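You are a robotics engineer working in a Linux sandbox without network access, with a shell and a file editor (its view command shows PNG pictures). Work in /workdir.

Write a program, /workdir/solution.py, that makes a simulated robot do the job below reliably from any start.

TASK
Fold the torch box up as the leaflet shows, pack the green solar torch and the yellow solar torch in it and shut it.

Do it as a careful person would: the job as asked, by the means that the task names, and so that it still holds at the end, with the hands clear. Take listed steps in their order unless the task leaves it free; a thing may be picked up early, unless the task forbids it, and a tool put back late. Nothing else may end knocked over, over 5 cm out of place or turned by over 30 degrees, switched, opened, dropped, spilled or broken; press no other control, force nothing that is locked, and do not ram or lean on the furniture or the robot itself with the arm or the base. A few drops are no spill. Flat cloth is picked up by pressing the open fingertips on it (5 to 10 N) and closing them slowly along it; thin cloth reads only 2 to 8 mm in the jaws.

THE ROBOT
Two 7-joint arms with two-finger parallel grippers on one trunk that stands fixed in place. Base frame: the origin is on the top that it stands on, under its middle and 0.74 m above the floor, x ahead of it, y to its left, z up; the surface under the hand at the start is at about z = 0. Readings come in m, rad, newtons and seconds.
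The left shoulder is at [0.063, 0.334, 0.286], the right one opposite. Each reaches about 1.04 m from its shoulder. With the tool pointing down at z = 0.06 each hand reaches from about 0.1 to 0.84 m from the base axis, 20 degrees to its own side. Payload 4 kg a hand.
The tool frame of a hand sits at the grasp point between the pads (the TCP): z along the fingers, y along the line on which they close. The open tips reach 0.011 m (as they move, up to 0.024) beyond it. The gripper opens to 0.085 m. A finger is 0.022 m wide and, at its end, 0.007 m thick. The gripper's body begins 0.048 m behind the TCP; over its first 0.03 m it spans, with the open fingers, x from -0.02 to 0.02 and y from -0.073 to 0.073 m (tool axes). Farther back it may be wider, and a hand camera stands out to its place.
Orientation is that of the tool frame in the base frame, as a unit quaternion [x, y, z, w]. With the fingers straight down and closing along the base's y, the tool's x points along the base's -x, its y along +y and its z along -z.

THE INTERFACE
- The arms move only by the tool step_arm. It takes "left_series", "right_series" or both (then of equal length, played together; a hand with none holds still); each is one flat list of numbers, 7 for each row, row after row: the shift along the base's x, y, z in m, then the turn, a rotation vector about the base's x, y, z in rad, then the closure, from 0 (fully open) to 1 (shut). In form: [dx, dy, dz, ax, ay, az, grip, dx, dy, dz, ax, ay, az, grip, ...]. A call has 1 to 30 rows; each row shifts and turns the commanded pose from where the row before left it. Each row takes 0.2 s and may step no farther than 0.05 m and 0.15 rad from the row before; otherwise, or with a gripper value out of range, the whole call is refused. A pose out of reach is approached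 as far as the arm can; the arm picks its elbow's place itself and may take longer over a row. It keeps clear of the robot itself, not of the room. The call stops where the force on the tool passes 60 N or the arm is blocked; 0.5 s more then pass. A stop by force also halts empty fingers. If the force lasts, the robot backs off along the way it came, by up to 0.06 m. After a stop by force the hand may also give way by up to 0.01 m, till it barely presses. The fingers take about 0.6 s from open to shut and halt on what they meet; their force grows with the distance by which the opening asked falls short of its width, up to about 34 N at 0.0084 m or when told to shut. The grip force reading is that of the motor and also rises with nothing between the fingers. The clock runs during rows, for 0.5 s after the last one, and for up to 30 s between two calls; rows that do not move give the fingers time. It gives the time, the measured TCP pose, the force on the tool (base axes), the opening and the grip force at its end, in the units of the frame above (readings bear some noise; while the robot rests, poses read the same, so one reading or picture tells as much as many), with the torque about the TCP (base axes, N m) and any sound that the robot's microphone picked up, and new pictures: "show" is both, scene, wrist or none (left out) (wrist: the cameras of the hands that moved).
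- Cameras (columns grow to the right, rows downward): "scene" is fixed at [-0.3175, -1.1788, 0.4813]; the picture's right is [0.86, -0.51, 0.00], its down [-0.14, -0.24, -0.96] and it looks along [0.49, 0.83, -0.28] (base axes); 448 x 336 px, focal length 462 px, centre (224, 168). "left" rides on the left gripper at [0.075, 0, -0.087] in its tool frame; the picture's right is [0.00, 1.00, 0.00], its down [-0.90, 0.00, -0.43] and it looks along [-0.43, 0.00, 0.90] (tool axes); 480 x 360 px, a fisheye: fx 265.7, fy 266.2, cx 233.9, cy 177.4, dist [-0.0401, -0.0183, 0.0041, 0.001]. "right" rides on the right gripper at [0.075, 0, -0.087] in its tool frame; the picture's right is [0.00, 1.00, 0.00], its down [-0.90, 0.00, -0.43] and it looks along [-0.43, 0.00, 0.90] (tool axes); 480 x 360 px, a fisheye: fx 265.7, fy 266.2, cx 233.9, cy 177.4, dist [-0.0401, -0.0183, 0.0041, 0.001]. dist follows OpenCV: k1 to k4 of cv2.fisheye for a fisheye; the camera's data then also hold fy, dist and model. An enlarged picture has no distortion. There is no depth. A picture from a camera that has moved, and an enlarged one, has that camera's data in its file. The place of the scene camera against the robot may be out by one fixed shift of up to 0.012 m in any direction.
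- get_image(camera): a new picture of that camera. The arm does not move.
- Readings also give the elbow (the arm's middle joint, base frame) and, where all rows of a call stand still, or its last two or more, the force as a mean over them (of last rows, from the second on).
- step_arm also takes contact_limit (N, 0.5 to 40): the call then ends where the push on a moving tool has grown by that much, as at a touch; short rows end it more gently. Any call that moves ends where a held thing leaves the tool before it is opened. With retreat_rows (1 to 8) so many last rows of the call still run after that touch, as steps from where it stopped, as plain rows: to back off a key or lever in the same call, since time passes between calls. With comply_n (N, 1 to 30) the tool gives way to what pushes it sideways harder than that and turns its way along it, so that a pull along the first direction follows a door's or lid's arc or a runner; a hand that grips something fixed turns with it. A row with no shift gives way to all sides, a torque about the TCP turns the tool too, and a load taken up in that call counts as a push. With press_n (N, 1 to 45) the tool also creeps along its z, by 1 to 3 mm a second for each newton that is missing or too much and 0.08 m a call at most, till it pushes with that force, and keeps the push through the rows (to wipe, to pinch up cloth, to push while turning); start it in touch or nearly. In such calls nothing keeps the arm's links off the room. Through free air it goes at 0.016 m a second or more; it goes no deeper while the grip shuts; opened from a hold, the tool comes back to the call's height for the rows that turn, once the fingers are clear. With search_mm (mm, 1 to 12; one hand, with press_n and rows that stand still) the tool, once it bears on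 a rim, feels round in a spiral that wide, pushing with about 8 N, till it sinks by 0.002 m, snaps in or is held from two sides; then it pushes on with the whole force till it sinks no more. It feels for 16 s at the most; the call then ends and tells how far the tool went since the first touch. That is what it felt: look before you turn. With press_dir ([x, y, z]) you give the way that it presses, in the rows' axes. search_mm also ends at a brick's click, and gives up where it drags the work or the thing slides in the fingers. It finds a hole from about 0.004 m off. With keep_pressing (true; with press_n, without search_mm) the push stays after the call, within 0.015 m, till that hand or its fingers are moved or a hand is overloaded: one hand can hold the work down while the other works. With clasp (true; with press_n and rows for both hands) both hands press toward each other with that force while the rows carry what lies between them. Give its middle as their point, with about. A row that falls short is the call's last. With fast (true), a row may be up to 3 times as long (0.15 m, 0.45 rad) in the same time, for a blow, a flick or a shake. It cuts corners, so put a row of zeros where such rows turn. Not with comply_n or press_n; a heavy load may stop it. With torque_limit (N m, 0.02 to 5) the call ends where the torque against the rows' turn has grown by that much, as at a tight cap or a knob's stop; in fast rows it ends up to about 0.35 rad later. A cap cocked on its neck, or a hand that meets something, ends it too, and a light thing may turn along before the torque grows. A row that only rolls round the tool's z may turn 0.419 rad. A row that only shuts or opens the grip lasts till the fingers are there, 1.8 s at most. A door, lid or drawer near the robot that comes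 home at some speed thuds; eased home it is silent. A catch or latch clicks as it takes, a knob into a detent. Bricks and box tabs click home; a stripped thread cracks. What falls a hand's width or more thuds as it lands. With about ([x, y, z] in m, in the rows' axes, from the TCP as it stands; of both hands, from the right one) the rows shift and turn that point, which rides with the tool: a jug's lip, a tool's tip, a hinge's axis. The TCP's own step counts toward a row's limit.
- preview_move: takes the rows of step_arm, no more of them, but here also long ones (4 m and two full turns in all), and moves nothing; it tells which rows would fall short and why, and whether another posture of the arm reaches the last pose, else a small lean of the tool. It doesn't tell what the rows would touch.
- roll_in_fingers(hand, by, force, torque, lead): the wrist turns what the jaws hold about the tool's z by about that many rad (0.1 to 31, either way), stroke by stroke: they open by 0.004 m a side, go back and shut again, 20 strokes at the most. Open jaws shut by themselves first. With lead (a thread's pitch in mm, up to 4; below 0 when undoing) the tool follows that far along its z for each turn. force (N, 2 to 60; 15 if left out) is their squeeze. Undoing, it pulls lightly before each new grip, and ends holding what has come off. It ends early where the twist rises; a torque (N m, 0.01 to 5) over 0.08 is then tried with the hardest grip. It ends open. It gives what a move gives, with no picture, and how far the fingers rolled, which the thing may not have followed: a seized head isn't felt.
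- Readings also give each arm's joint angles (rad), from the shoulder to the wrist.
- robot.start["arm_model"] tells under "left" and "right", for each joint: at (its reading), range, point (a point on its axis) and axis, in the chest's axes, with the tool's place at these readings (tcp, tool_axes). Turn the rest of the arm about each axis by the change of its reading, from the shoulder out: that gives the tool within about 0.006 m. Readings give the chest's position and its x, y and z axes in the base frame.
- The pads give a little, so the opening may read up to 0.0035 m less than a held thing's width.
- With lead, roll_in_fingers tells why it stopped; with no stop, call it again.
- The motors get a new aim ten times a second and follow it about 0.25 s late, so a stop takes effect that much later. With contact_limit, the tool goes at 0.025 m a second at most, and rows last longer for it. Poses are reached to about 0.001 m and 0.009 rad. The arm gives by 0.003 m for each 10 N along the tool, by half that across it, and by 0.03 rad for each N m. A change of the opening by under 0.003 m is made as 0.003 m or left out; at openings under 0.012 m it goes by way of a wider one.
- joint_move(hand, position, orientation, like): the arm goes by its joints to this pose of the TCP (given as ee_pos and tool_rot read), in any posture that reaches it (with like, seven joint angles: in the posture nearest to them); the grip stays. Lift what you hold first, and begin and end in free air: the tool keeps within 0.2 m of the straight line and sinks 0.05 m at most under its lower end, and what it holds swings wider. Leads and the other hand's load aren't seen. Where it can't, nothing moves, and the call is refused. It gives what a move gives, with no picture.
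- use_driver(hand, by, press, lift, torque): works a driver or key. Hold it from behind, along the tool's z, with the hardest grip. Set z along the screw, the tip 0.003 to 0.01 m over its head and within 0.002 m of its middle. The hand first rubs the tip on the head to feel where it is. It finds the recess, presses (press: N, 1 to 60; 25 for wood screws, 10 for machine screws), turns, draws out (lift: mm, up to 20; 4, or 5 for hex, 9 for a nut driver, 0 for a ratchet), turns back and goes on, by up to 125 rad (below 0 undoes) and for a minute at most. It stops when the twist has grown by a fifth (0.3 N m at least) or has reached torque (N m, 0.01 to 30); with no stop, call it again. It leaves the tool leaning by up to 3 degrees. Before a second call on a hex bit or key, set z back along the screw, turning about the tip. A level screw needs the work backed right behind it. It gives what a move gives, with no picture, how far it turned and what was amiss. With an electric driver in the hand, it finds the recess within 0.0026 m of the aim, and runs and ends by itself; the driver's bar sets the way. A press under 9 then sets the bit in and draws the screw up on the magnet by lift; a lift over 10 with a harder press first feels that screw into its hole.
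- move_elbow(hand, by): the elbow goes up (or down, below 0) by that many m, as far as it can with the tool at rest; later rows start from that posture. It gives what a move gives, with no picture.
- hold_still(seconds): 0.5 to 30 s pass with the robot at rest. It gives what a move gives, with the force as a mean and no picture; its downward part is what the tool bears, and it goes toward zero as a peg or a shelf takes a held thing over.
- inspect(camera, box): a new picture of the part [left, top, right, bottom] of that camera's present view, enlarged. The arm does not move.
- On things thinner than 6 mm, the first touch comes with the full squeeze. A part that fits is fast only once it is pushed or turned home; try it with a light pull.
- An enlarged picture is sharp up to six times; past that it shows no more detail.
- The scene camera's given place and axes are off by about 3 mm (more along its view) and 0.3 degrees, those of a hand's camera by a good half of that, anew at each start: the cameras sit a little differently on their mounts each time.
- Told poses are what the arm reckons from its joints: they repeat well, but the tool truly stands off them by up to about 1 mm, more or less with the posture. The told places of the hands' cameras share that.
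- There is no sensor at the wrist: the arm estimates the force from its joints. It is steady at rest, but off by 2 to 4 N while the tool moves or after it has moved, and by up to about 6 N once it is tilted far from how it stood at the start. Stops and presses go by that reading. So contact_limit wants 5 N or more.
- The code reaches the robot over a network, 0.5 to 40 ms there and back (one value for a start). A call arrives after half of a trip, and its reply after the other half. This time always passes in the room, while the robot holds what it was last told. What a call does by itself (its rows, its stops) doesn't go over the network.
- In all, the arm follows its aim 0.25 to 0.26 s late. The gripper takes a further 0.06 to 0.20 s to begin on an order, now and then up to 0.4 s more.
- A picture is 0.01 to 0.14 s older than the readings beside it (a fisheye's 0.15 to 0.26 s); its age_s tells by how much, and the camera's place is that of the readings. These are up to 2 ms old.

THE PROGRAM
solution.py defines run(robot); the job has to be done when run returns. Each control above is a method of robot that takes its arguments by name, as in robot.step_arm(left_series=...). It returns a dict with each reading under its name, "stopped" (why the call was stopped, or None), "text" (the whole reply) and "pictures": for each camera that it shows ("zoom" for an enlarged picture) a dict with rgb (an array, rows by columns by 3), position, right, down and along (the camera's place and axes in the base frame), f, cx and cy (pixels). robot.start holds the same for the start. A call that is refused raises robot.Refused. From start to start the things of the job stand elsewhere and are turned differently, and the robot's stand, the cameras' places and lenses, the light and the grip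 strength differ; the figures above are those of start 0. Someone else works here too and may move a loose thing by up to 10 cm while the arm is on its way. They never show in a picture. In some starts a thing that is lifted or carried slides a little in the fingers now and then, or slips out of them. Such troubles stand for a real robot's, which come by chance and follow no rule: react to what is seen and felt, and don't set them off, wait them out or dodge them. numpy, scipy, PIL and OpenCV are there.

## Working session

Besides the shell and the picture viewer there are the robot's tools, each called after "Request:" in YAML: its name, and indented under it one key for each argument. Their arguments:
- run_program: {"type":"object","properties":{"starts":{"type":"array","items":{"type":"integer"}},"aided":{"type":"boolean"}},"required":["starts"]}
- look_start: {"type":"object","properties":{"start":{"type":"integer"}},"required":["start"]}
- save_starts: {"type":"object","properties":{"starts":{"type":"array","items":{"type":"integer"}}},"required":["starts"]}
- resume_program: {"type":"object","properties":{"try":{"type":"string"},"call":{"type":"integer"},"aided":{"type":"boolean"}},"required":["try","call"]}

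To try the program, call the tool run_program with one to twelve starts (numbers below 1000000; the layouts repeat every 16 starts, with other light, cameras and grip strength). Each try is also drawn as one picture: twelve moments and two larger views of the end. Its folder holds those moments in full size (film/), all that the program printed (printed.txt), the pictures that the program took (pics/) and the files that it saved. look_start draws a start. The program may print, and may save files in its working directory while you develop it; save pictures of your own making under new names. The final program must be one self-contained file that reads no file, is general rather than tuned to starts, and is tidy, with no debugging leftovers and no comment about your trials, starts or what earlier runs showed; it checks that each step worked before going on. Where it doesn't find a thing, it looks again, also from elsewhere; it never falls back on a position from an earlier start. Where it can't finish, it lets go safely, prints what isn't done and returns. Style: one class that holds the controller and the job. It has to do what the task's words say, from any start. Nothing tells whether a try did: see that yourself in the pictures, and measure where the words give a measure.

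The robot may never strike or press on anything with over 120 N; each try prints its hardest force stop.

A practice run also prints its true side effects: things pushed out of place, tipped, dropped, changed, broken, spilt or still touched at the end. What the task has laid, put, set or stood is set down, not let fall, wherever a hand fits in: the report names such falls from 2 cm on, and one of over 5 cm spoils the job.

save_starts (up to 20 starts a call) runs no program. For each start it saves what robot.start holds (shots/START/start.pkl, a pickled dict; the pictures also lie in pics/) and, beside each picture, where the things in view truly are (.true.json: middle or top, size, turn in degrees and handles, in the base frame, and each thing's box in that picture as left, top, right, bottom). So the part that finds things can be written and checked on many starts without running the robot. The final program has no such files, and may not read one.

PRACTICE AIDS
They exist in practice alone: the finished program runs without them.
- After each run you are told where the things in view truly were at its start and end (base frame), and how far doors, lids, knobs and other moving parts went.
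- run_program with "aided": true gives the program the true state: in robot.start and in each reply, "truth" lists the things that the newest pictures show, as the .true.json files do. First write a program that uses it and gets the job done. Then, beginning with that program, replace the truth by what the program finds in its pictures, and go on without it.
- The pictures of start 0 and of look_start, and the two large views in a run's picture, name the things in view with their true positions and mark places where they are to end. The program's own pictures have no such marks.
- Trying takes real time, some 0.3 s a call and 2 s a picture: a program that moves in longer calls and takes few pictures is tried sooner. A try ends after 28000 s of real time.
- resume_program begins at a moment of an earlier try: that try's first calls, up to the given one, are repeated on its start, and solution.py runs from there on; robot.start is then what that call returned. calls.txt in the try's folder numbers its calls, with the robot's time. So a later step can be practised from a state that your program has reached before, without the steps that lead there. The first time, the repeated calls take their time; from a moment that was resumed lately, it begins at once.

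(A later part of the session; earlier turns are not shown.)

```bash
cd /workdir; cat src/a_head.py src/b_motion.py
```

```text
"""Fold the torch box, pack the two solar torches in it and shut it."""
import collections
import contextlib
import functools
import itertools
import re

import cv2
import numpy as np
from scipy.ndimage import minimum_filter
from scipy.spatial import cKDTree
from scipy.spatial.transform import Rotation

HANDS = ("left", "right")
UP = np.array([0.0, 0.0, 1.0])

# The blank, in m. u runs across it and v along it toward the lid, both from the middle of its floor.
CARD = 0.002
SIDE_U, WING_U, END_V, EAR_V, FLAP_V = 0.1037, 0.100, 0.082, 0.080, 0.305
WALL, FRONT, LID, FLAP, WING = 0.066, 0.135, 0.157, 0.058, 0.059
SIDES, ENDS = {1: "right", -1: "left"}, {-1: "front", 1: "back"}
# Where a finger can push the right half of the flat blank: u, v and the heading of the push.
RIM = ((0.1695, 0, 180), (0.1685, 0.1, 180), (0.1685, -0.1, 180), (0.159, 0.247, 180), (0.1, -0.185, 180),
       (0.09, 0.335, 180), (0.132, -0.1395, 90), (0.02, -0.217, 90), (0.07, 0.363, -90))

# The torch's cross sections, in m: place along it toward the head, half width, half height, height of the middle.
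TORCH = ((-0.0855, 0.020, 0.014, 0.014), (0.036, 0.022, 0.017, 0.025),
         (0.066, 0.029, 0.029, 0.029), (0.0855, 0.030, 0.030, 0.030))
SOLAR_CELL = ((-0.058, 0.012, 0.0355), (0.0275, 0.012, 0.042), (0.0275, -0.012, 0.042), (-0.058, -0.012, 0.0355))
TORCH_GRIP = np.array([-0.014, 0.0, 0.029])
TABLE_HALF = np.array([0.349, 0.599])

# The arm and the hand, in m.
UPPER_ARM, FOREARM, WRIST = 0.4208, 0.3143, 0.3095
TIP, PAD_HALF, PAD_THICK, OPENING = 0.0237, 0.011, 0.0075, 0.085
# The hand as balls: x, y, y for each m of opening, z, z for full closure, radius. The first three are its camera.
HAND = np.array([[0.08, 0, 0, -0.1, 0, 0.028], [0.055, 0.025, 0, -0.172, 0, 0.025], [0.055, -0.025, 0, -0.172, 0, 0.025],
                 [0, 0, 0, -0.055, 0, 0.022], [0, 0, 0, -0.09, 0, 0.04], [0, 0, 0, -0.125, 0, 0.041]]
                + [[0, side * y, side * spread, z, closing, radius] for side in (1, -1) for y, spread, z, closing, radius in
                   ((0.002, 0.5, 0.0, 0.012, 0.012), (0.003, 0.5, -0.017, 0.012, 0.013), (0.015, 0.5, -0.036, 0.01, 0.018),
                    (0.031, 0.3, -0.058, 0.014, 0.02), (0.046, 0.075, -0.08, 0.018, 0.02))])
ARM_BALLS = 20
# What the balls of upper arm and forearm grow by toward the other arm, since the elbow picks its own place.
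BERTH = np.outer(np.interp(range(ARM_BALLS + len(HAND)), (0, 4, 9, 16), (0.005, 0.03, 0.03, 0)), [0, 0, 0, 1])

# Where the left hand looks from (the right one from opposite): x, y and the heading of its camera.
NEAR_STATIONS = ((0.3, 0.55, 0), (0.28, 0.52, 90), (0.3, 0.13, 0), (0.26, 0.08, -90), (0.24, 0.1, 180))
FAR_STATIONS = ((0.45, 0.3, 0), (0.14, 0.62, 90), (-0.12, 0.58, 90), (-0.22, 0.42, 180))
# Where the box is best worked on: x, and how far from the robot's middle the way that its lid points.
TRAY_STATION, LID_STATION = (0.27, 0.06), (0.245, -0.145)
HOVER, LIFT, SCANT, AMPLE = 0.07, 0.09, 0.004, 0.03
POSE_SPREAD = {"x": 0.02, "y": 0.02, "yaw": 5.0}
# The grid on which drags round corners are sought, and how many of its steps a new grasp is worth.
GRID, REGRASP = np.array([0.02, 0.025, 12.0]), 12

Plan = collections.namedtuple("Plan", "room hand stroke pin filled")


class Trouble(Exception):
    """A step did not go as planned."""


# ---------------------------------------------------------------------- geometry

def unit(v):
    v = np.asarray(v, float)
    return v / (np.linalg.norm(v, axis=-1, keepdims=True) + 1e-12)


def turn(axis, degrees):
    return cv2.Rodrigues(unit(axis) * np.radians(degrees))[0]


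def heading(degrees):
    return np.array([np.cos(np.radians(degrees)), np.sin(np.radians(degrees)), 0.0])


def bearing(v):
    return np.degrees(np.arctan2(v[..., 1], v[..., 0]))


def wrap(degrees):
    return (degrees + 180.0) % 360.0 - 180.0


def raised(outward, degrees):
    """A level direction, tilted up."""
    return np.cos(np.radians(degrees)) * outward + np.sin(np.radians(degrees)) * UP


def downward(camera, lean=0.0, toward=None):
    """Tool axes with the fingers down and the camera on the given side, the wrist leaning over."""
    x, y = unit(camera[:2])
    axes = np.array([[x, y, 0.0], [y, -x, 0.0], [0.0, 0.0, -1.0]])
    return turn([-toward[1], toward[0], 0], lean) @ axes if lean else axes


def tip_reach(opening):
    """How far the fingertips stand out beyond the TCP."""
    return TIP + 0.93 * (np.sqrt(0.0568 ** 2 - (opening / 2 - 0.0052) ** 2) - 0.0566)


def shifted(keys, by):
    return [(position + by, axes, grip) for position, axes, grip in keys]


def other(hand):
    return HANDS[1 - HANDS.index(hand)]


def balls(start, end, radius, count):
    """A row of balls, each as x, y, z, radius. The ends may be stacks of points."""
    centres = np.linspace(start, end, count, axis=-2)
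    return np.concatenate([centres, np.full(centres.shape[:-1] + (1,), radius)], axis=-1)


def gap(a, b):
    """The least distance from each set of balls in a to the balls b."""
    square = (a[..., :3] ** 2).sum(-1)[..., None] + (b[:, :3] ** 2).sum(1) - 2 * a[..., :3] @ b[:, :3].T
    return (np.sqrt(np.maximum(square, 0)) - a[..., 3:] - b[:, 3]).min(axis=(-1, -2))


def clearance(a, cloud):
    """The least distance from each set of balls in a to a cloud of points, told up to 0.06 m at least."""
    return (np.minimum(cloud.query(a[..., :3], distance_upper_bound=0.12)[0], 0.12) - a[..., 3]).min(axis=-1, initial=0.12)


def specks(points):
    """Points as balls of no size."""
    return np.column_stack([points, np.zeros(len(points))])


# ---------------------------------------------------------------------- the things' shapes
# A thing is a dict: x, y and yaw, and for the box the angle of each crease that is bent.

def rim(corners):
    """Points about 0.01 m apart round a polygon."""
    corners = np.array(corners, float)
    return np.vstack([np.linspace(a, b, int(np.linalg.norm(b - a) / 0.01) + 1, endpoint=False)
                      for a, b in zip(corners, np.roll(corners, -1, axis=0))])


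@functools.cache
def panels():
    """For each panel of the blank: its parent, a point of their crease, the crease's axis and its rim."""
    def mirrored(*half):
        return [*half, *((-u, v) for u, v in reversed(half))]

    side = ((103.7, -80), (169.5, -80), (169.5, 80), (103.7, 80))
    ear = ((105, 80), (168.5, 80), (168.5, 120), (158.5, 139.5), (105, 139.5))
    wing = ((100, 153), (112, 155.5), (123, 163), (136, 178), (148, 196), (159, 217), (159, 277), (100, 300))
    table = {"floor": (None, (0, 1), mirrored((103.7, -82), (103.7, 82))),
             "front wall": ("floor", (0, -1), mirrored((103.5, -82), (103.5, -148))),
             "wall top": ("front wall", (0, -1), mirrored((102, -148), (102, -153))),
             "inner wall": ("wall top", (0, -1), mirrored((101, -153), (98, -217))),
             "back wall": ("floor", (0, 1), mirrored((103.5, 82), (103.5, 148))),
             "lid": ("back wall", (0, 1), mirrored((100, 148), (100, 305))),
             "flap": ("lid", (0, 1), mirrored((95.5, 305), (84, 363)))}
    for s, name in SIDES.items():
        table[f"{name} side"] = ("floor", (s, 0), [(s * u, v) for u, v in side])
        table[f"{name} wing"] = ("lid", (s, 0), [(s * u, v) for u, v in wing])
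        for e, end in ENDS.items():
            table[f"{name} {end} ear"] = (f"{name} side", (0, e), [(s * u, e * v) for u, v in ear])
    return {name: (parent, np.r_[outline[0], 0] / 1000, np.array([way[1], -way[0], 0.0]),
                   rim([(u / 1000, v / 1000, 0) for u, v in outline]))
            for name, (parent, way, outline) in table.items()}


def place(thing):
    return np.array([thing["x"], thing["y"], 0.0])


def pose_of(thing):
    return np.array([thing[key] for key in POSE_SPREAD])


def posed(pose):
    return {"x": pose[0], "y": pose[1], "yaw": wrap(pose[2])}


def spins(poses):
    return Rotation.from_euler("z", poses[:, 2:], degrees=True).as_matrix()


def carried(points, poses):
    """For each pose (x, y, yaw) of a thing, where the points lie that are given for it at the origin."""
    return points @ spins(poses).transpose(0, 2, 1) + poses[:, None] * [1, 1, 0]


def grid_steps(poses, pose):
    """By how many steps of the grid the poses differ from one pose, in x, y and yaw."""
    return abs(np.column_stack([poses[:, :2] - pose[:2], wrap(poses[:, 2] - pose[2])])) / GRID


def card_frames(box):
    """For each panel, the turn and shift that take it from the flat blank to where it is."""
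    frames = {None: (turn(UP, box["yaw"]), place(box) + CARD / 2 * UP)}
    for name, (parent, crease, axis, _) in panels().items():
        axes, origin = frames[parent]
        spin = turn(axis, box[name]) if box.get(name) else np.eye(3)
        frames[name] = axes @ spin, origin + axes @ (crease - spin @ crease)
    return frames


def card_faces(box):
    frames = card_frames(box)
    return [panel[3] @ frames[name][0].T + frames[name][1] for name, panel in panels().items()]


def torch_frame(torch):
    """The turn and shift that take a torch to where it lies; it has a tilt if one of its ends rests on something."""
    tilt = torch.get("tilt", 0.0)
    return turn(UP, torch["yaw"]) @ turn([0, -1, 0], tilt), place(torch) + TORCH[-1][0] * abs(np.sin(np.radians(tilt))) * UP


def torch_faces(torch):
    (axes, origin), around = torch_frame(torch), np.radians(np.arange(0, 360, 30))
    rings = np.array([np.column_stack([np.full(12, x), wide * np.cos(around), z + high * np.sin(around)])
                      for x, wide, high, z in TORCH]) @ axes.T + origin
    return [rings[0], rings[-1]] + [np.r_[rings[:, i - 1], rings[::-1, i]] for i in range(12)]


def cell_faces(torch):
    axes, origin = torch_frame(torch)
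    return [rim(SOLAR_CELL) @ axes.T + origin]


def leaflet_faces(leaflet):
    """A sheet that leans back from its lower edge."""
    corners = [(-0.21, 0, 0), (0.21, 0, 0), (0.21, 0.153, 0.265), (-0.21, 0.153, 0.265)]
    return [rim(corners) @ turn(UP, leaflet["yaw"]).T + place(leaflet)]


def table_faces(table):
    return [np.array([(1, 1, 0), (1, -1, 0), (-1, -1, 0), (-1, 1, 0)]) * [*TABLE_HALF, 0] @ turn(UP, table["yaw"]).T + place(table)]


def covering(faces, rounds=5):
    """Points all over the faces."""
    return np.vstack([face + (face.mean(0) - face) * i / rounds for face in faces for i in range(rounds)])


def torch_points(torch):
    return np.vstack([rim(face)[::2] for face in torch_faces(torch)[::2]])


# ---------------------------------------------------------------------- pictures
# A view is a dict: a fisheye's place, axes and lens, and for each kind of thing a map of the picture
# that holds 1 where it shows, -1 where it does not, and 0 where something may hide it.

def bend(view, angle):
    return angle * np.polyval([*view["dist"][::-1], 1.0], np.minimum(angle, 1.2) ** 2)


def project(view, points):
    local = (points - view["position"]) @ view["axes"]
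    angle = np.arctan2(np.hypot(local[..., 0], local[..., 1]), local[..., 2])
    return view["centre"] + view["focal"] * unit(local[..., :2]) * bend(view, angle)[..., None]


def rays(view, pixels):
    flat = (pixels - view["centre"]) / view["focal"]
    angles = np.linspace(0, 1.5, 150)
    angle = np.interp(np.linalg.norm(flat, axis=-1, keepdims=True), bend(view, angles), angles)
    return np.concatenate([unit(flat) * np.sin(angle), np.cos(angle)], axis=-1) @ view["axes"].T


def hidden(eye, directions, screen):
    """Which of the directions from the eye meet one of the balls."""
    offsets = screen[:, :3] - eye
    square = (offsets ** 2).sum(1) - screen[:, 3] ** 2
    return (directions @ offsets[square > 0].T > np.sqrt(square[square > 0])).any(axis=-1)


def sample(image, pixels):
    return cv2.remap(image.astype(np.float32), pixels.astype(np.float32), None, cv2.INTER_LINEAR)


def silhouette(view, faces):
    pixels = np.round(16 * project(view, np.vstack(faces))).astype(np.int32)
    mask, first = np.zeros(view["card"].shape, np.uint8), 0
    for face in faces:
        cv2.fillPoly(mask, [pixels[first:first + len(face)]], 1, shift=4)
        first += len(face)
    return mask


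def colour_maps(rgb, covered):
    hsv = cv2.cvtColor(cv2.GaussianBlur(rgb.astype(np.float32) / 255, (0, 0), 0.7), cv2.COLOR_RGB2HSV)
    hue, colour, light = hsv.transpose(2, 0, 1)
    dark = cv2.dilate((light < 0.17).astype(np.uint8), np.ones((3, 3))) > 0
    card = (hue > 15) & (hue < 50) & (colour > 0.2) & (colour < 0.62)
    table = (hue > 135) & (hue < 180) & (colour > 0.2) & (light > 0.24)
    yellow = (hue > 44) & (hue < 75) & (colour > np.where(hue > 53, 0.45, 0.62))
    green = (hue > 75) & (hue < 135) & (colour > 0.52)
    torch = (yellow | green) & ~dark
    near_torch = cv2.dilate(cv2.morphologyEx(torch.astype(np.uint8), cv2.MORPH_OPEN, np.ones((3, 3))), np.ones((9, 9))) > 0
    printed_card = cv2.morphologyEx(card.astype(np.uint8), cv2.MORPH_CLOSE, np.ones((7, 7))) > 0
    paper = (colour < 0.17) & (light > 0.72)
    kinds = {"card": (card & ~near_torch & ~dark, ~printed_card & ~near_torch & ~dark),
             "table": (table, ~table & ~card & ~near_torch & ~paper),
             "torch": (torch, card & (hue < 46) & (light > 0.3) & ~dark | table),
             "cell": ((light < 0.25) & ~torch, torch | table | card & ~dark),
             "green": (green & ~dark, yellow & ~dark), "paper": (paper, table)}
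    return {kind: (yes.astype(np.int8) - no) * ~covered for kind, (yes, no) in kinds.items()}


def charted(views):
    """What most of the views show at each point of the table's plane, as a view from far overhead."""
    cells = np.mgrid[-0.7:0.9:0.004, -1:1:0.004, 0:1][..., 0].transpose(1, 2, 0)
    pixels = [project(view, cells) for view in views]
    chart = {"cells": cells, "position": np.array([0, 0, 100.0]), "axes": np.array([[0, 1, 0], [1, 0, 0], [0, 0, -1.0]]),
             "centre": np.array([1, 0.7]) / 0.004, "focal": 100 / 0.004, "dist": []}
    for kind in ("card", "table", "torch", "paper"):
        chart[kind] = np.clip(sum(sample(view[kind], p) for view, p in zip(views, pixels)).round(), -1, 1).astype(np.int8)
    chart["table"][chart["table"] < 0] = -5
    return chart


def overlap(views, kind, faces):
    """By how many pixels those that bear the faces out outnumber those that speak against them."""
    return sum(int((silhouette(view, faces).view(np.int8) * view[kind]).sum(dtype=np.int32)) for view in views)


def agreement(views, kind, faces):
    """The share of the telling pixels that bear the faces out, and the number of those that do."""
    seen = np.concatenate([view[kind][silhouette(view, faces) > 0] for view in views])
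    return (seen > 0).sum() / max((seen != 0).sum(), 1), (seen > 0).sum()


def strays(views, faces):
    """The number of pixels of card that hang together with the faces but lie well outside them."""
    count = 0
    for view in views:
        model = silhouette(view, faces)
        labels = cv2.connectedComponents(cv2.morphologyEx((view["card"] > 0).astype(np.uint8), cv2.MORPH_OPEN, np.ones((5, 5))))[1]
< truncated lines 337-427 >
...ffsets = offsets - change[-1]
            weights = 0.7 / np.sqrt(1 + (5 * offsets / reach) ** 2)
            rows.append(100 * (slopes * normals).sum(2).T * weights[:, None])
            errors.append(offsets * weights)
        change += scale * np.linalg.lstsq(np.vstack(rows), np.concatenate(errors), rcond=None)[0]
    return moved(change), {hand: change[mount] for hand, mount in mounts.items()}


class TorchPacker:
    def __init__(self, robot):
        self.robot, self.reading = robot, robot.start
        self.aim = {hand: self.pose(hand) for hand in HANDS}
        self.grip = {hand: float(np.clip(1 - self.width(hand) / OPENING, 0, 1)) for hand in HANDS}
        self.shoulder = {hand: np.r_[robot.start["arm_model"][hand]["point"][0][:2], robot.start["chest position"][2]]
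                         for hand in HANDS}
        self.column = {hand: balls(self.shoulder[hand] * [1, 1, 0], self.shoulder[hand], 0.05, 7) for hand in HANDS}
        self.post = np.vstack([[[0, 0, 0.0, 0.052], [0, 0, 0.035, 0.05]],
                               balls([0.052, 0, 0.11], [-0.08, 0, 0.11], 0.025, 6),
                               balls([0, 0, 0.1], [-0.12, 0, 0.85], 0.022, 22)])
        self.mount = {hand: np.zeros(6) for hand in HANDS}
        self.camera = {}
        self.holding = dict.fromkeys(HANDS)
        self.box, self.torches, self.packed = None, [], []
        self.table = None
        self.leaflet, self.footprint = cKDTree(np.zeros((0, 3))), np.zeros((0, 4))
        self.outcomes = [{}]
        self.attempt = self.clicks = 0
        self.wary = True

    # ------------------------------------------------------------------ readings and rows

    def pose(self, hand):
        return (np.array(self.reading[hand + "_ee_pos"]),
                Rotation.from_quat(self.reading[hand + "_tool_rot"]).as_matrix())

    def width(self, hand):
        return self.reading[hand + "_grip_width"]

    def force(self, hand):
        return np.array(self.reading[hand + "_ft_force"])

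    def call(self, name, **arguments):
        try:
            reply = getattr(self.robot, name)(**arguments)
        except self.robot.Refused as refusal:
            raise Trouble(f"the robot refused {name}: {refusal}") from refusal
        if "left_ee_pos" in reply:
            self.reading = reply
        self.clicks += sum(line.count("click") for line in reply["text"].splitlines() if line.startswith("heard"))
        return reply

    def divided(self, hand, keys, step, swing):
        """A key for each row on the way through the keys: (position, axes) or (position, axes, grip), None for no change."""
        path = [(*self.aim[hand], self.grip[hand])]
        for key in keys:
            position, axes, grip = path[-1]
            shift = np.zeros(3) if key[0] is None else key[0] - position
            spin = np.zeros(3) if key[1] is None else Rotation.from_matrix(key[1] @ axes.T).as_rotvec()
            closing = key[2] - grip if len(key) > 2 else 0.0
            count = int(np.ceil(max(np.linalg.norm(shift) / step, np.linalg.norm(spin) / swing, 0.5) - 1e-6))
            path += [(position + part * shift, cv2.Rodrigues(part * spin)[0] @ axes, grip + part * closing)
                     for part in np.arange(1, count + 1) / count]
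        return path[1:]

    def move(self, hand, keys, step=0.04, swing=0.14, rest=0, **options):
        """Play the keys. Tells whether the call ended at a touch that was asked for."""
        path = self.divided(hand, [*keys, *[(None, None)] * rest], step, swing)
        while path:
            part, path = path[:30], path[30:]
            rows = [[*(b[0] - a[0]), *Rotation.from_matrix(b[1] @ a[1].T).as_rotvec(), np.clip(b[2], 0, 1)]
                    for a, b in zip([self.aim[hand], *part], part)]
            reply = self.call("step_arm", **{hand + "_series": np.ravel(rows).tolist()}, **options)
            stop = reply["stopped"] or ("short of its aim" if "out of reach" in reply["text"] else "")
            row = re.search(r"row (\d+)", stop)
            done = min(int(row[1]), len(part)) - 1 if row else len(part) - 1
            self.aim[hand], self.grip[hand] = self.pose(hand) if stop else part[done][:2], part[done][2]
            if "as much as was asked" in stop:
                return True
            if "left the tool" in stop and not self.holding[hand]:
                path = self.divided(hand, part[done + 1:] + path or part[-1:], step, swing)
            elif stop:
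                raise Trouble(f"the {hand} hand was {stop}")
        return False

    def shift(self, hand, by, **options):
        return self.move(hand, [(self.aim[hand][0] + by, None)], **options)

    def lower(self, hand, *keys):
        """Go down to a pose at which nothing should be in the way."""
        if self.move(hand, keys, contact_limit=12):
            raise Trouble(f"something is in the way of the {hand} hand")

    def set_grip(self, hand, grip):
        self.move(hand, [(None, None, grip)], rest=2)

    def take_hold(self, hand, what, *grips):
        self.holding[hand] = what
        self.move(hand, [(None, None, grip) for grip in grips], rest=3)

    def release(self, hand, grip):
        self.set_grip(hand, grip)
        self.holding[hand] = None

    def wait(self, seconds):
        self.call("hold_still", seconds=seconds)

    # ------------------------------------------------------------------ the arms' own shape

    def posture(self, hand, positions, axes):
        """For each pose, with the elbow up: the elbow, the last joint's roll and the slack to the joints' ends."""
        offset = positions - WRIST * axes[..., 2] - self.shoulder[hand]
        span, line = np.linalg.norm(offset, axis=-1), unit(offset)
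        reach = np.clip(span, 0.2, 0.73)[..., None]
        foot = (UPPER_ARM ** 2 - FOREARM ** 2 + reach ** 2) / (2 * reach)
        elbow = foot * line + np.sqrt(UPPER_ARM ** 2 - foot ** 2) * unit(UP - line[..., 2:] * line)
        wrist_bend = np.arccos(np.clip((unit(offset - elbow) * axes[..., 2]).sum(-1), -1, 1))
        camera = axes[..., 0] + axes[..., 2, :1] * (axes[..., 2] - UP) / (1 - axes[..., 2, 2:])
        roll = np.radians(wrap(bearing(camera) - bearing(line)))
        slack = np.min([span - 0.243, 0.72 - span, 0.1 * (2.0 - wrist_bend), 0.1 * (2.85 - abs(roll)),
                        0.1 * (2.8 - abs(np.radians(bearing(line)))), np.linalg.norm(offset[..., :2], axis=-1) - 0.14], axis=0)
        return self.shoulder[hand] + elbow, roll, slack

    def arm(self, hand, positions, axes, grips, elbows):
        """For each pose, the balls of the arm and then those of the hand."""
        wrists, grips = positions - WRIST * axes[..., 2], np.asarray(grips)[..., None]
        local = np.stack(np.broadcast_arrays(HAND[:, 0], HAND[:, 1] + HAND[:, 2] * (1 - grips) * OPENING,
                                             HAND[:, 3] + HAND[:, 4] * grips), axis=-1)
        centres = positions[..., None, :] + local @ np.swapaxes(axes, -1, -2)
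        return np.concatenate([balls(self.shoulder[hand] + 0 * elbows, elbows, 0.052, 9), balls(elbows, wrists, 0.05, 7),
                               balls(wrists, positions - 0.165 * axes[..., 2], 0.046, 4),
                               np.concatenate([centres, 0 * centres[..., :1] + HAND[:, 5:]], axis=-1)], axis=-2)

    def shape(self, hand, keys, chained=True):
        """For each key, the balls that the arm fills and its room to its own ends and to what stands fixed."""
        positions, axes, grips = (np.array(part) for part in zip(*keys))
        elbows, roll, slack = self.posture(hand, positions, axes)
        if chained:
            slack[1:][abs(np.diff(roll)) > np.pi] = -1.0
        filled = self.arm(hand, positions, axes, grips, elbows)
        columns = np.minimum(gap(filled[:, ARM_BALLS - 4:], self.column[hand]), gap(filled, self.column[other(hand)]))
        round_post = np.maximum(positions[:, 0] + 0.05, positions[:, 1] * np.sign(self.shoulder[hand][1]))
        return filled, np.min([slack, columns - 0.006, gap(filled, self.post), clearance(filled, self.leaflet), round_post], axis=0)

    def standing(self, hand):
        """The balls that the arm fills now."""
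        return self.arm(hand, *self.pose(hand), 1 - self.width(hand) / OPENING, np.array(self.reading[hand + "_elbow"]))

    def fixtures(self):
        return np.vstack([self.post, *self.column.values()])

    # ------------------------------------------------------------------ ways through the air

    def sweep(self, hand, points, first_axes, last_axes):
        """Poses along a polyline; the hand spins the way that its last joint has room for."""
        points = np.array(points)
        run = np.r_[0, np.cumsum(np.linalg.norm(np.diff(points, axis=0), axis=1) + 1e-6)]
        leans, rolls = [], []
        for point, axes in ((points[0], first_axes), (points[-1], last_axes)):
            leans.append(unit(np.cross(-UP, axes[:, 2])) * np.arccos(np.clip(-axes[2, 2], -1, 1)))
            wrist, tool = (bearing(point - back * axes[:, 2] - self.shoulder[hand]) for back in (WRIST, 0))
            rolls.append(wrap(bearing(cv2.Rodrigues(-leans[-1])[0] @ axes[:, 0]) - wrist) + wrap(wrist - tool))
        count = int(np.ceil(max(run[-1] / 0.04, abs(rolls[1] - rolls[0]) / 15,
                                np.linalg.norm(leans[1] - leans[0]) / 0.12, 1)))
        poses = []
        for part in np.arange(1, count + 1) / count:
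            point = np.array([np.interp(part * run[-1], run, points[:, i]) for i in range(3)])
            camera = heading(bearing(point - self.shoulder[hand]) + rolls[0] + part * (rolls[1] - rolls[0]))
            poses.append((point, cv2.Rodrigues(leans[0] + part * (leans[1] - leans[0]))[0] @ downward(camera)))
        return poses

    def route(self, hand, start, goal, obstacle, load=None):
        """The shortest way up, across and down from one key to another that clears the other arm's balls, or None.

        load holds the points of what the hand carries, in the tool's axes; that stays over the table."""
        things, obstacle = cKDTree(self.things()), obstacle + BERTH
        ends, slack = self.shape(hand, [start, goal], chained=False)
        wanted = min(0.02, slack.min() - 0.004, gap(ends + BERTH, obstacle).min() - 0.004)
        ways = []
        for height in (0.12, 0.17, 0.23, 0.29, 0.35):
            first, last = (np.r_[end[0][:2], max(end[0][2], height)] for end in (start, goal))
            angles = np.linspace(*(bearing(p - self.shoulder[hand]) for p in (first, last)), 7)[1:-1]
            ways.append([first, last])
            ways += [[first, np.array([x, y, (first[2] + last[2]) / 2]), last]
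                     for x, y in itertools.product((0.12, 0.2, 0.28, 0.36, 0.44), np.arange(-0.6, 0.61, 0.1))]
            ways += [[first, *(self.shoulder[hand] * [1, 1, 0] + radius * heading(a) + UP * first[2] for a in angles), last]
                     for radius in (0.27, 0.31, 0.36)]
        ways.sort(key=lambda way: np.linalg.norm(np.diff([start[0], *way, goal[0]], axis=0), axis=1).sum())
        best, best_room = None, min(0.0, wanted - 0.004)
        for way in ways:
            air = [(way[0], start[1], start[2])] + [(*pose, goal[2]) for pose in self.sweep(hand, way, start[1], goal[1])]
            filled, slack = self.shape(hand, air + [goal])
            room = min(slack.min(), gap(filled + BERTH, obstacle).min(), clearance(filled[:-1], things).min() + wanted - 0.02)
            if load is not None and room > best_room:
                borne = specks(np.vstack([position + load @ axes.T for position, axes, _ in air]))
                middles = borne[:, :3].reshape(len(air), -1, 3).mean(1)
                support = self.support(middles)
                room = min(room, gap(borne, np.vstack([obstacle, self.fixtures()])) + 0.01,
                           clearance(borne, things), clearance(borne, self.leaflet),
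                           max(0.03 + support.min() - min(0.05, support[0], support[-1]), 0.008))
            if room >= wanted:
                return air + [goal]
            if room > best_room:
                best, best_room = air + [goal], room
        return best

    def travel(self, hand, position, axes, grip=None, load=None):
        """Bring the hand through the air to a pose that is itself in the air, in legs after which the elbow catches up."""
        self.aim[hand] = self.pose(hand)
        goal = np.array(position, float), axes, self.grip[hand] if grip is None else grip
        keys = self.route(hand, (*self.aim[hand], self.grip[hand]), goal, self.standing(other(hand)), load)
        if keys is None:
            raise Trouble(f"there is no clear way for the {hand} hand")
        low = position[2] < 0.2
        swings = [bearing(key[0] - self.shoulder[hand]) for key in keys[:len(keys) - low]]
        legs = np.cumsum(abs(np.diff(swings, prepend=swings[0]))) // 40
        for leg in np.unique(legs):
            self.move(hand, [keys[i] for i in np.flatnonzero(legs == leg)], step=0.045 if load is None else 0.03, swing=0.148)
            self.raise_elbow(hand)
        if low:
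            self.lower(hand, goal)
        if np.linalg.norm(self.pose(hand)[0] - position) > 0.002:
            self.aim[hand] = self.pose(hand)
            self.move(hand, [goal], step=0.02)
        self.raise_elbow(hand)

    def raise_elbow(self, hand):
        if np.linalg.norm(self.posture(hand, *self.aim[hand])[0] - self.reading[hand + "_elbow"]) > 0.04:
            self.call("move_elbow", hand=hand, by=0.3)

    def home(self, hand):
        side = np.sign(self.shoulder[hand][1])
        return self.shoulder[hand] * [1, 1, 0] + 0.38 * heading(50 * side) + 0.22 * UP, downward(heading(50 * side)), 1.0

    def go_home(self, hand):
        if np.linalg.norm(self.pose(hand)[0] - self.home(hand)[0]) > 0.01:
            if self.route(hand, (*self.pose(hand), self.grip[hand]), self.home(hand), self.standing(other(hand))) is None:
                self.travel(other(hand), *self.home(other(hand)))
            self.travel(hand, *self.home(hand))
        if abs(self.reading[hand + "_joint angles"][2]) > 0.5:
            with contextlib.suppress(Trouble):
                self.straighten(hand, *self.home(hand)[:2])

    def straighten(self, hand, position, axes):
        like = [-np.radians(50), 0.2, 0, 1.8, 0, 1.3, 0]
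        self.call("joint_move", hand=hand, position=[float(x) for x in position],
                  orientation=Rotation.from_matrix(axes).as_quat().tolist(), like=like)
        self.aim[hand] = self.pose(hand)

    def unwind(self, hand):
        """From any posture, bring an arm to its own side with the elbow up and the camera outward."""
        x, y, _ = self.aim[hand][0]
        self.move(hand, [((x, y, 0.36), None), ((min(x, 0.38), y, 0.36), None, 1.0)])
        position, axes, _ = self.home(hand)
        self.straighten(hand, position + 0.1 * UP, axes)
```

```bash
cd /workdir; sed -n 335,430p src/a_head.py; cat src/c_look.py
```

```text
        model = silhouette(view, faces)
        labels = cv2.connectedComponents(cv2.morphologyEx((view["card"] > 0).astype(np.uint8), cv2.MORPH_OPEN, np.ones((5, 5))))[1]
        count += (np.isin(labels, labels[(model > 0) & (labels > 0)]) & (cv2.dilate(model, np.ones((9, 9))) == 0)).sum()
    return count


def settle(views, kind, shape, starts, step, finest, creases=()):
    """Shift, turn and bend a thing, from each of the starts, till it covers its colour best."""
    best = None
    for thing in starts:
        score, size = overlap(views, kind, shape(thing)), step
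        while size >= finest:
            before = score
            for key, by in itertools.product((0, 90, "yaw", *creases), (size, -size)):
                trial = {**thing, **({key: thing[key] + 400 * by} if key in thing else
                                     posed(pose_of(thing) + by * heading(thing["yaw"] + key)))}
                trial_score = overlap(views, kind, shape(trial))
                if trial_score > score + 60 * (key in creases):
                    thing, score = trial, trial_score
            size /= 1 if score > before else 2
        if best is None or score > best[0]:
            best = score, thing
    return {**best[1], "yaw": wrap(best[1]["yaw"])}


def fit_torch(views, torch):
    """Settle a torch by its colour and then, more finely, by its solar cell if that is in sight."""
    torch = settle(views, "torch", torch_faces, [torch], 0.008, 0.001)
    finer = settle(views, "cell", cell_faces, [torch], 0.008, 0.0005)
    share, pixels = agreement(views, "cell", cell_faces(finer))
    return finer if share > 0.85 and pixels > 400 and np.linalg.norm(place(finer) - place(torch)) < 0.016 else torch


def slide_in_fingers(view, goal):
    """By how much a torch that is held over its goal has slid along itself; nothing if its solar cell does not tell."""
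    cell = cell_faces(goal)[0] + LIFT * UP
    slid = max(np.outer(np.arange(-0.04, 0.04, 0.001), heading(goal["yaw"])), key=lambda by: overlap([view], "cell", [cell + by]))
    share, pixels = agreement([view], "cell", [cell + slid])
    return slid * (share > 0.9 and pixels > 1500)


def has_moved(view, box):
    """Whether a view shows the box clearly elsewhere."""
    seen = settle([view], "card", card_faces, [box], 0.032, 0.004)
    gain = overlap([view], "card", card_faces(seen)) - overlap([view], "card", card_faces(box))
    return gain > 3000 and grid_steps(pose_of(seen)[None], pose_of(box)).max() > 0.35


def remounted(view, change):
    """The view with its camera shifted and turned a little, in the camera's own axes."""
    return {**view, "position": view["position"] + view["axes"] @ change[:3],
            "axes": view["axes"] @ cv2.Rodrigues(np.array(change[3:], float))[0]}


def edge_offsets(view, faces, reach):
    """Along the model's outline: which rim points lie on it, its normals, and how far out the card's edge shows."""
    points = project(view, np.vstack(faces))
    ahead = project(view, np.vstack([np.roll(face, -1, axis=0) for face in faces]))
    index = np.tile(np.arange(len(points)), 2)
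    normals = unit(np.r_[ahead - points, points - ahead])[:, ::-1] * [1, -1]
    steps = np.arange(-reach, reach + 1)
    lines = ((points + ahead) / 2)[index, None] + steps[:, None] * normals[:, None]
    model, seen = sample(silhouette(view, faces), lines), sample(view["card"], lines)
    good = ((model[:, steps < -1] > 0.5).all(1) & (model[:, steps > 1] < 0.5).all(1)
            & (sample(view["card"] != 0, lines) > 0.9).all(1) & (seen[:, 0] > 0.9) & (seen[:, -1] < -0.9))
    return index[good], normals[good], seen[good].sum(1) / 2


def fit_card(views, box, spreads, mount_spread=1e-6):
    """Lay the model's outline on the card's edges. Returns the box and a correction for each hand's camera."""
    def middles(values):
        return np.vstack([(face + np.roll(face, -1, axis=0)) / 2 for face in card_faces(values)])

    def moved(change):
        return {**box, **{key: box[key] + change[i] for i, key in enumerate(spreads)}}

    mounts = {hand: slice(len(spreads) + 6 * i, len(spreads) + 6 * i + 6) for i, hand in enumerate(HANDS)}
    scale = np.r_[list(spreads.values()), np.tile(np.repeat([1.0, 1.7], 3), 2) * mount_spread, 0.5]
    change = np.zeros(len(scale))
    for reach in (12, 8, 5, 5):
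        points = middles(moved(change))
        nudged = [middles(moved(change + nudge)) for nudge in 0.01 * np.diag(scale)[:len(spreads)]]
        rows, errors = [np.eye(len(scale))], [-change / scale]
        for told in views:
            mount = mounts[told["hand"]]
            view = remounted(told, change[mount])
            index, normals, offsets = edge_offsets(view, card_faces(moved(change)), reach)
            pixels = project(view, points[index])
            slopes = np.zeros((len(scale), len(index), 2))
            slopes[:len(spreads)] = [project(view, p[index]) - pixels for p in nudged]
            slopes[mount] = [project(remounted(view, nudge), points[index]) - pixels for nudge in 0.01 * np.diag(scale[mount])]
            slopes[-1] = 0.01 * scale[-1] * normals
            offsets = offsets - change[-1]
            weights = 0.7 / np.sqrt(1 + (5 * offsets / reach) ** 2)
            rows.append(100 * (slopes * normals).sum(2).T * weights[:, None])
            errors.append(offsets * weights)
    # ------------------------------------------------------------------ looking

    def screen(self, hand, own):
        """The balls that may hide things from a hand's camera, given those of its own arm."""
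        return np.vstack([np.vstack([self.fixtures(), self.standing(other(hand)), own[:ARM_BALLS]]) + [0, 0, 0, 0.008],
                          own[ARM_BALLS + 3:]])

    def view(self, hand):
        self.move(hand, [(None, None)], rest=1)
        picture = self.call("get_image", camera=hand)["pictures"][hand]
        view = remounted({"hand": hand, "position": np.array(picture["position"]), "dist": list(picture["dist"]),
                          "axes": np.column_stack([picture["right"], picture["down"], picture["along"]]),
                          "centre": np.array([picture["cx"], picture["cy"]]),
                          "focal": np.array([picture["f"], picture["fy"]])}, self.mount[hand])
        position, axes = self.pose(hand)
        self.camera[hand] = {**view, "position": (view["position"] - position) @ axes, "axes": axes.T @ view["axes"]}
        height, width = picture["rgb"].shape[:2]
        pixels = np.stack(np.meshgrid(np.arange(0.5, width, 2), np.arange(0.5, height, 2)), axis=-1)
        covered = hidden(view["position"], rays(view, pixels), self.screen(hand, self.standing(hand)))
        return {**view, **colour_maps(picture["rgb"], covered.repeat(2, 0).repeat(2, 1)[:height, :width])}

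    def look(self, spot, targets, before=()):
        """A view from above the spot that shows as many of the targets as can be, from elsewhere than before."""
        options = []
        for hand, angle, dx, dy in itertools.product(HANDS, range(0, 360, 90), (0, 0.06, -0.06, 0.12), (0, 0.08, -0.08, 0.16, -0.16)):
            camera, way = self.camera[hand], heading(self.box["yaw"] + angle)
            axes, eye = downward(way, 10, -way), spot * [1, 1, 0] + 0.02 * way + [dx, dy, 0.39]
            key = eye - axes @ camera["position"], axes, 1.0
            filled, slack = self.shape(hand, [key])
            if min(slack[0], gap(filled[0], self.shape(other(hand), [self.home(other(hand))])[0][0])) < 0.015:
                continue
            pixels = project({**camera, "position": eye, "axes": axes @ camera["axes"]}, targets)
            shown = (abs(pixels - camera["centre"]) < camera["centre"] - 8).all(1)
            shown &= ~hidden(eye, unit(targets - eye), np.vstack([self.fixtures(), filled[0, :ARM_BALLS], filled[0, ARM_BALLS + 3:]]))
            again = sum(view["hand"] == hand and view["axes"][:, 0] @ axes[:, 1] > 0.7 for view in before)
            options.append((shown.mean() - np.hypot(dx, dy) - again - 0.15 * np.linalg.norm(key[0] - self.pose(hand)[0]), hand, key))
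        if not options:
            raise Trouble("no hand can look there")
        _, hand, key = max(options, key=lambda option: option[0])
        self.go_home(other(hand))
        self.travel(hand, *key)
        return self.view(hand)

    def overview(self, stations):
        """Views from high stations, each given for the left hand as x, y and the camera's heading."""
        views = []
        for hand in HANDS:
            side = np.sign(self.shoulder[hand][1])
            self.go_home(other(hand))
            for x, y, camera in stations:
                key = np.array([x, side * y, 0.33]), downward(heading(side * camera)), 1.0
                if self.shape(hand, [key])[1][0] > 0.01:
                    self.travel(hand, *key)
                    views.append(self.view(hand))
        return views

    def survey(self):
        """Find the table, the blank, the leaflet and the torches, and correct the cameras' mounts on the blank."""
        for stations in (NEAR_STATIONS, NEAR_STATIONS + FAR_STATIONS, FAR_STATIONS + NEAR_STATIONS):
            views = self.overview(stations)
            chart = charted(views)
            self.table = settle([chart], "table", table_faces, [{"x": 0, "y": 0, "yaw": yaw} for yaw in (0, 60, 120)], 0.08, 0.001)
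            self.find_leaflet(chart, views)
            card = chart["cells"][(chart["card"] > 0) & (self.support(chart["cells"]) > 0)]
            x, y, _ = np.median(card, axis=0) if len(card) else np.zeros(3)
            box = settle([chart], "card", card_faces, [{"x": x, "y": y, "yaw": yaw} for yaw in range(0, 360, 30)], 0.04, 0.002)
            if agreement([chart], "card", card_faces(box))[0] > 0.92 and not any(has_moved(view, box) for view in views):
                self.box, mount = fit_card(views, box, POSE_SPREAD, 0.0015)
                self.mount = {hand: self.mount[hand] + mount[hand] for hand in HANDS}
                views = [remounted(view, mount[view["hand"]]) for view in views]
                self.torches = self.search_torches(views)
                if len(self.torches) == 2:
                    return
        raise Trouble("the torches are not both in sight" if self.box else "the blank is not in sight")

    def support(self, points):
        """How far inside the table's edge the points lie."""
        return (TABLE_HALF - abs((points[..., :3] - place(self.table)) @ turn(UP, self.table["yaw"])[:, :2])).min(axis=-1)

    def find_leaflet(self, chart, views):
        paper = cv2.morphologyEx((chart["paper"] > 0).astype(np.uint8), cv2.MORPH_OPEN, np.ones((3, 3))) > 0
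        points = chart["cells"][paper & (self.support(chart["cells"]) > 0.01)]
        if len(points) > 300:
            x, y, _ = np.median(points, axis=0)
            starts = [{"x": x, "y": y, "yaw": self.table["yaw"] + yaw} for yaw in range(0, 360, 90)]
            faces = leaflet_faces(settle(views, "paper", leaflet_faces, starts, 0.04, 0.002))
            self.leaflet, self.footprint = cKDTree(covering(faces, 12)), specks(faces[0][::2] * [1, 1, 0])

    def search_torches(self, views):
        """The torches that the views show on the table, at most two, the greener one first."""
        chart = charted(views)
        coloured = (chart["torch"] > 0) & (self.support(chart["cells"]) > 0.005)
        count, labels = cv2.connectedComponents(cv2.morphologyEx(coloured.astype(np.uint8), cv2.MORPH_CLOSE, np.ones((7, 7))))
        blobs = sorted((chart["cells"][labels == label] for label in range(1, count)), key=len, reverse=True)
        found = []
        for blob in [blob for blob in blobs if len(blob) > 40][:5] * 2:
            near = [view for view in views if (sample(view["torch"], project(view, blob[None, ::5] + 0.02 * UP)) > 0).any()]
            if len(found) < 2 and near:
                spots = blob[len(blob) // 8::len(blob) // 4]
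                starts = [{"x": x, "y": y, "yaw": yaw} for x, y, _ in spots for yaw in range(0, 360, 60)]
                lying = settle(near, "torch", torch_faces, starts, 0.03, 0.003)
                starts = [{**lying, "yaw": lying["yaw"] + flip, "tilt": tilt} for flip in (0, 180) for tilt in (25, -25)]
                leaning = settle(near, "torch", torch_faces, starts, 0.02, 0.002, ["tilt"])
                better = overlap(near, "torch", torch_faces(leaning)) > 1.1 * overlap(near, "torch", torch_faces(lying))
                torch = fit_torch(near, leaning if better and abs(leaning["tilt"]) > 10 else lying)
                share, pixels = agreement(near, "torch", torch_faces(torch))
                if share > 0.85 and pixels > 500 and self.support(place(torch)) > 0.01:
                    found.append((-overlap(near, "green", torch_faces(torch)) / pixels, torch))
                    views = [{**view, "torch": np.where(silhouette(view, torch_faces(torch)), np.int8(-1), view["torch"])}
                             for view in views]
        return [torch for _, torch in sorted(found, key=lambda pair: pair[0])]

    def see_box(self, v=0.04):
        """Look at the box anew, from above v: where it is, which of the outcomes came about, and how its panels stand."""
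        def likeliest(pose):
            return max(({**guess, **pose} for guess in guesses),
                       key=lambda b: overlap(views, "card", card_faces(b)) + 100 * ({**guesses[0], **pose} == b))

        views, guesses = [], [{**self.box, **outcome} for outcome in self.outcomes]
        creases = [name for name in ("back wall", "lid") if name in self.outcomes[0]]
        for again in range(3):
            views.append(self.look(self.at(0, v), np.vstack(card_faces(guesses[0]))[::4], views))
            starts = [{**guess, "x": guess["x"] + dx, "y": guess["y"] + dy} for guess in (guesses[0], likeliest({}))
                      for dx, dy in itertools.product((0, -0.07, 0.07)[:1 + 2 * again], repeat=2)]
            box = settle(views, "card", card_faces, starts, 0.02, 0.002)
            box = settle(views, "card", card_faces, [likeliest({key: box[key] for key in POSE_SPREAD})], 0.016, 0.002, creases)
            box = fit_card(views, box, {**POSE_SPREAD, **self.loose(box)})[0]
            share, pixels = agreement(views, "card", card_faces(box))
            if share > 0.92 and pixels > 8000 and strays(views, card_faces(box)) < 0.12 * pixels:
                self.box, self.outcomes = box, [{}]
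                return views
        raise Trouble("the box does not look as it should")

    @staticmethod
    def loose(box):
        """The creases whose angle may differ from what was last known, and by how many degrees."""
        locked = box.get("inner wall") == 90
        spreads = {}
        for name in panels():
            if box.get(name) and not (name.endswith("ear") and box[name] > 45) and name not in ("wall top", "inner wall"):
                spreads[name] = 0.7 if locked and (name.endswith("side") or name == "front wall") else 4.0
        return spreads

    def check_box(self, view):
        """With a hand about to go down: make sure that nobody has moved the box."""
        if self.wary and has_moved(view, self.box):
            self.wary = False
            raise Trouble("the box is not where it was")

    def stowed(self, torch):
        """Whether a torch lies in the box, clear of where the wings and the flap go, and leaves room for another."""
        u, v, _ = ((torch_points(torch) - place(self.box)) @ turn(UP, self.box["yaw"])).T
        return (self.angle("inner wall") == 90 and not torch.get("tilt") and abs(u).max() < WING_U - CARD
                and any(low < v.min() and v.max() < high for low, high in ((-0.066, 0.02), (0.002, END_V + CARD))))

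    def count_packed(self, torch):
        self.torches.remove(torch)
        self.packed.append(((place(torch) - place(self.box)) @ self.along, wrap(torch["yaw"] - self.box["yaw"])))

    def see_torches(self):
        """Find both torches anew, from above where they were or else from all round.

        No more of them count as packed than before, so one that has fallen into the box is yet to be laid there."""
        views = [self.look(place(torch), torch_points(torch)) for torch in self.torches]
        views.append(self.look(place(self.box), card_faces(self.box)[0], views))
        for stations in ((), NEAR_STATIONS, FAR_STATIONS):
            views += self.overview(stations) if stations else []
            torches = self.search_torches(views)
            if len(torches) == 2:
                count, self.torches, self.packed = len(self.packed), torches, []
                for torch in list(filter(self.stowed, torches))[:count]:
                    self.count_packed(torch)
                return
        raise Trouble("the torches are not both in sight")
```

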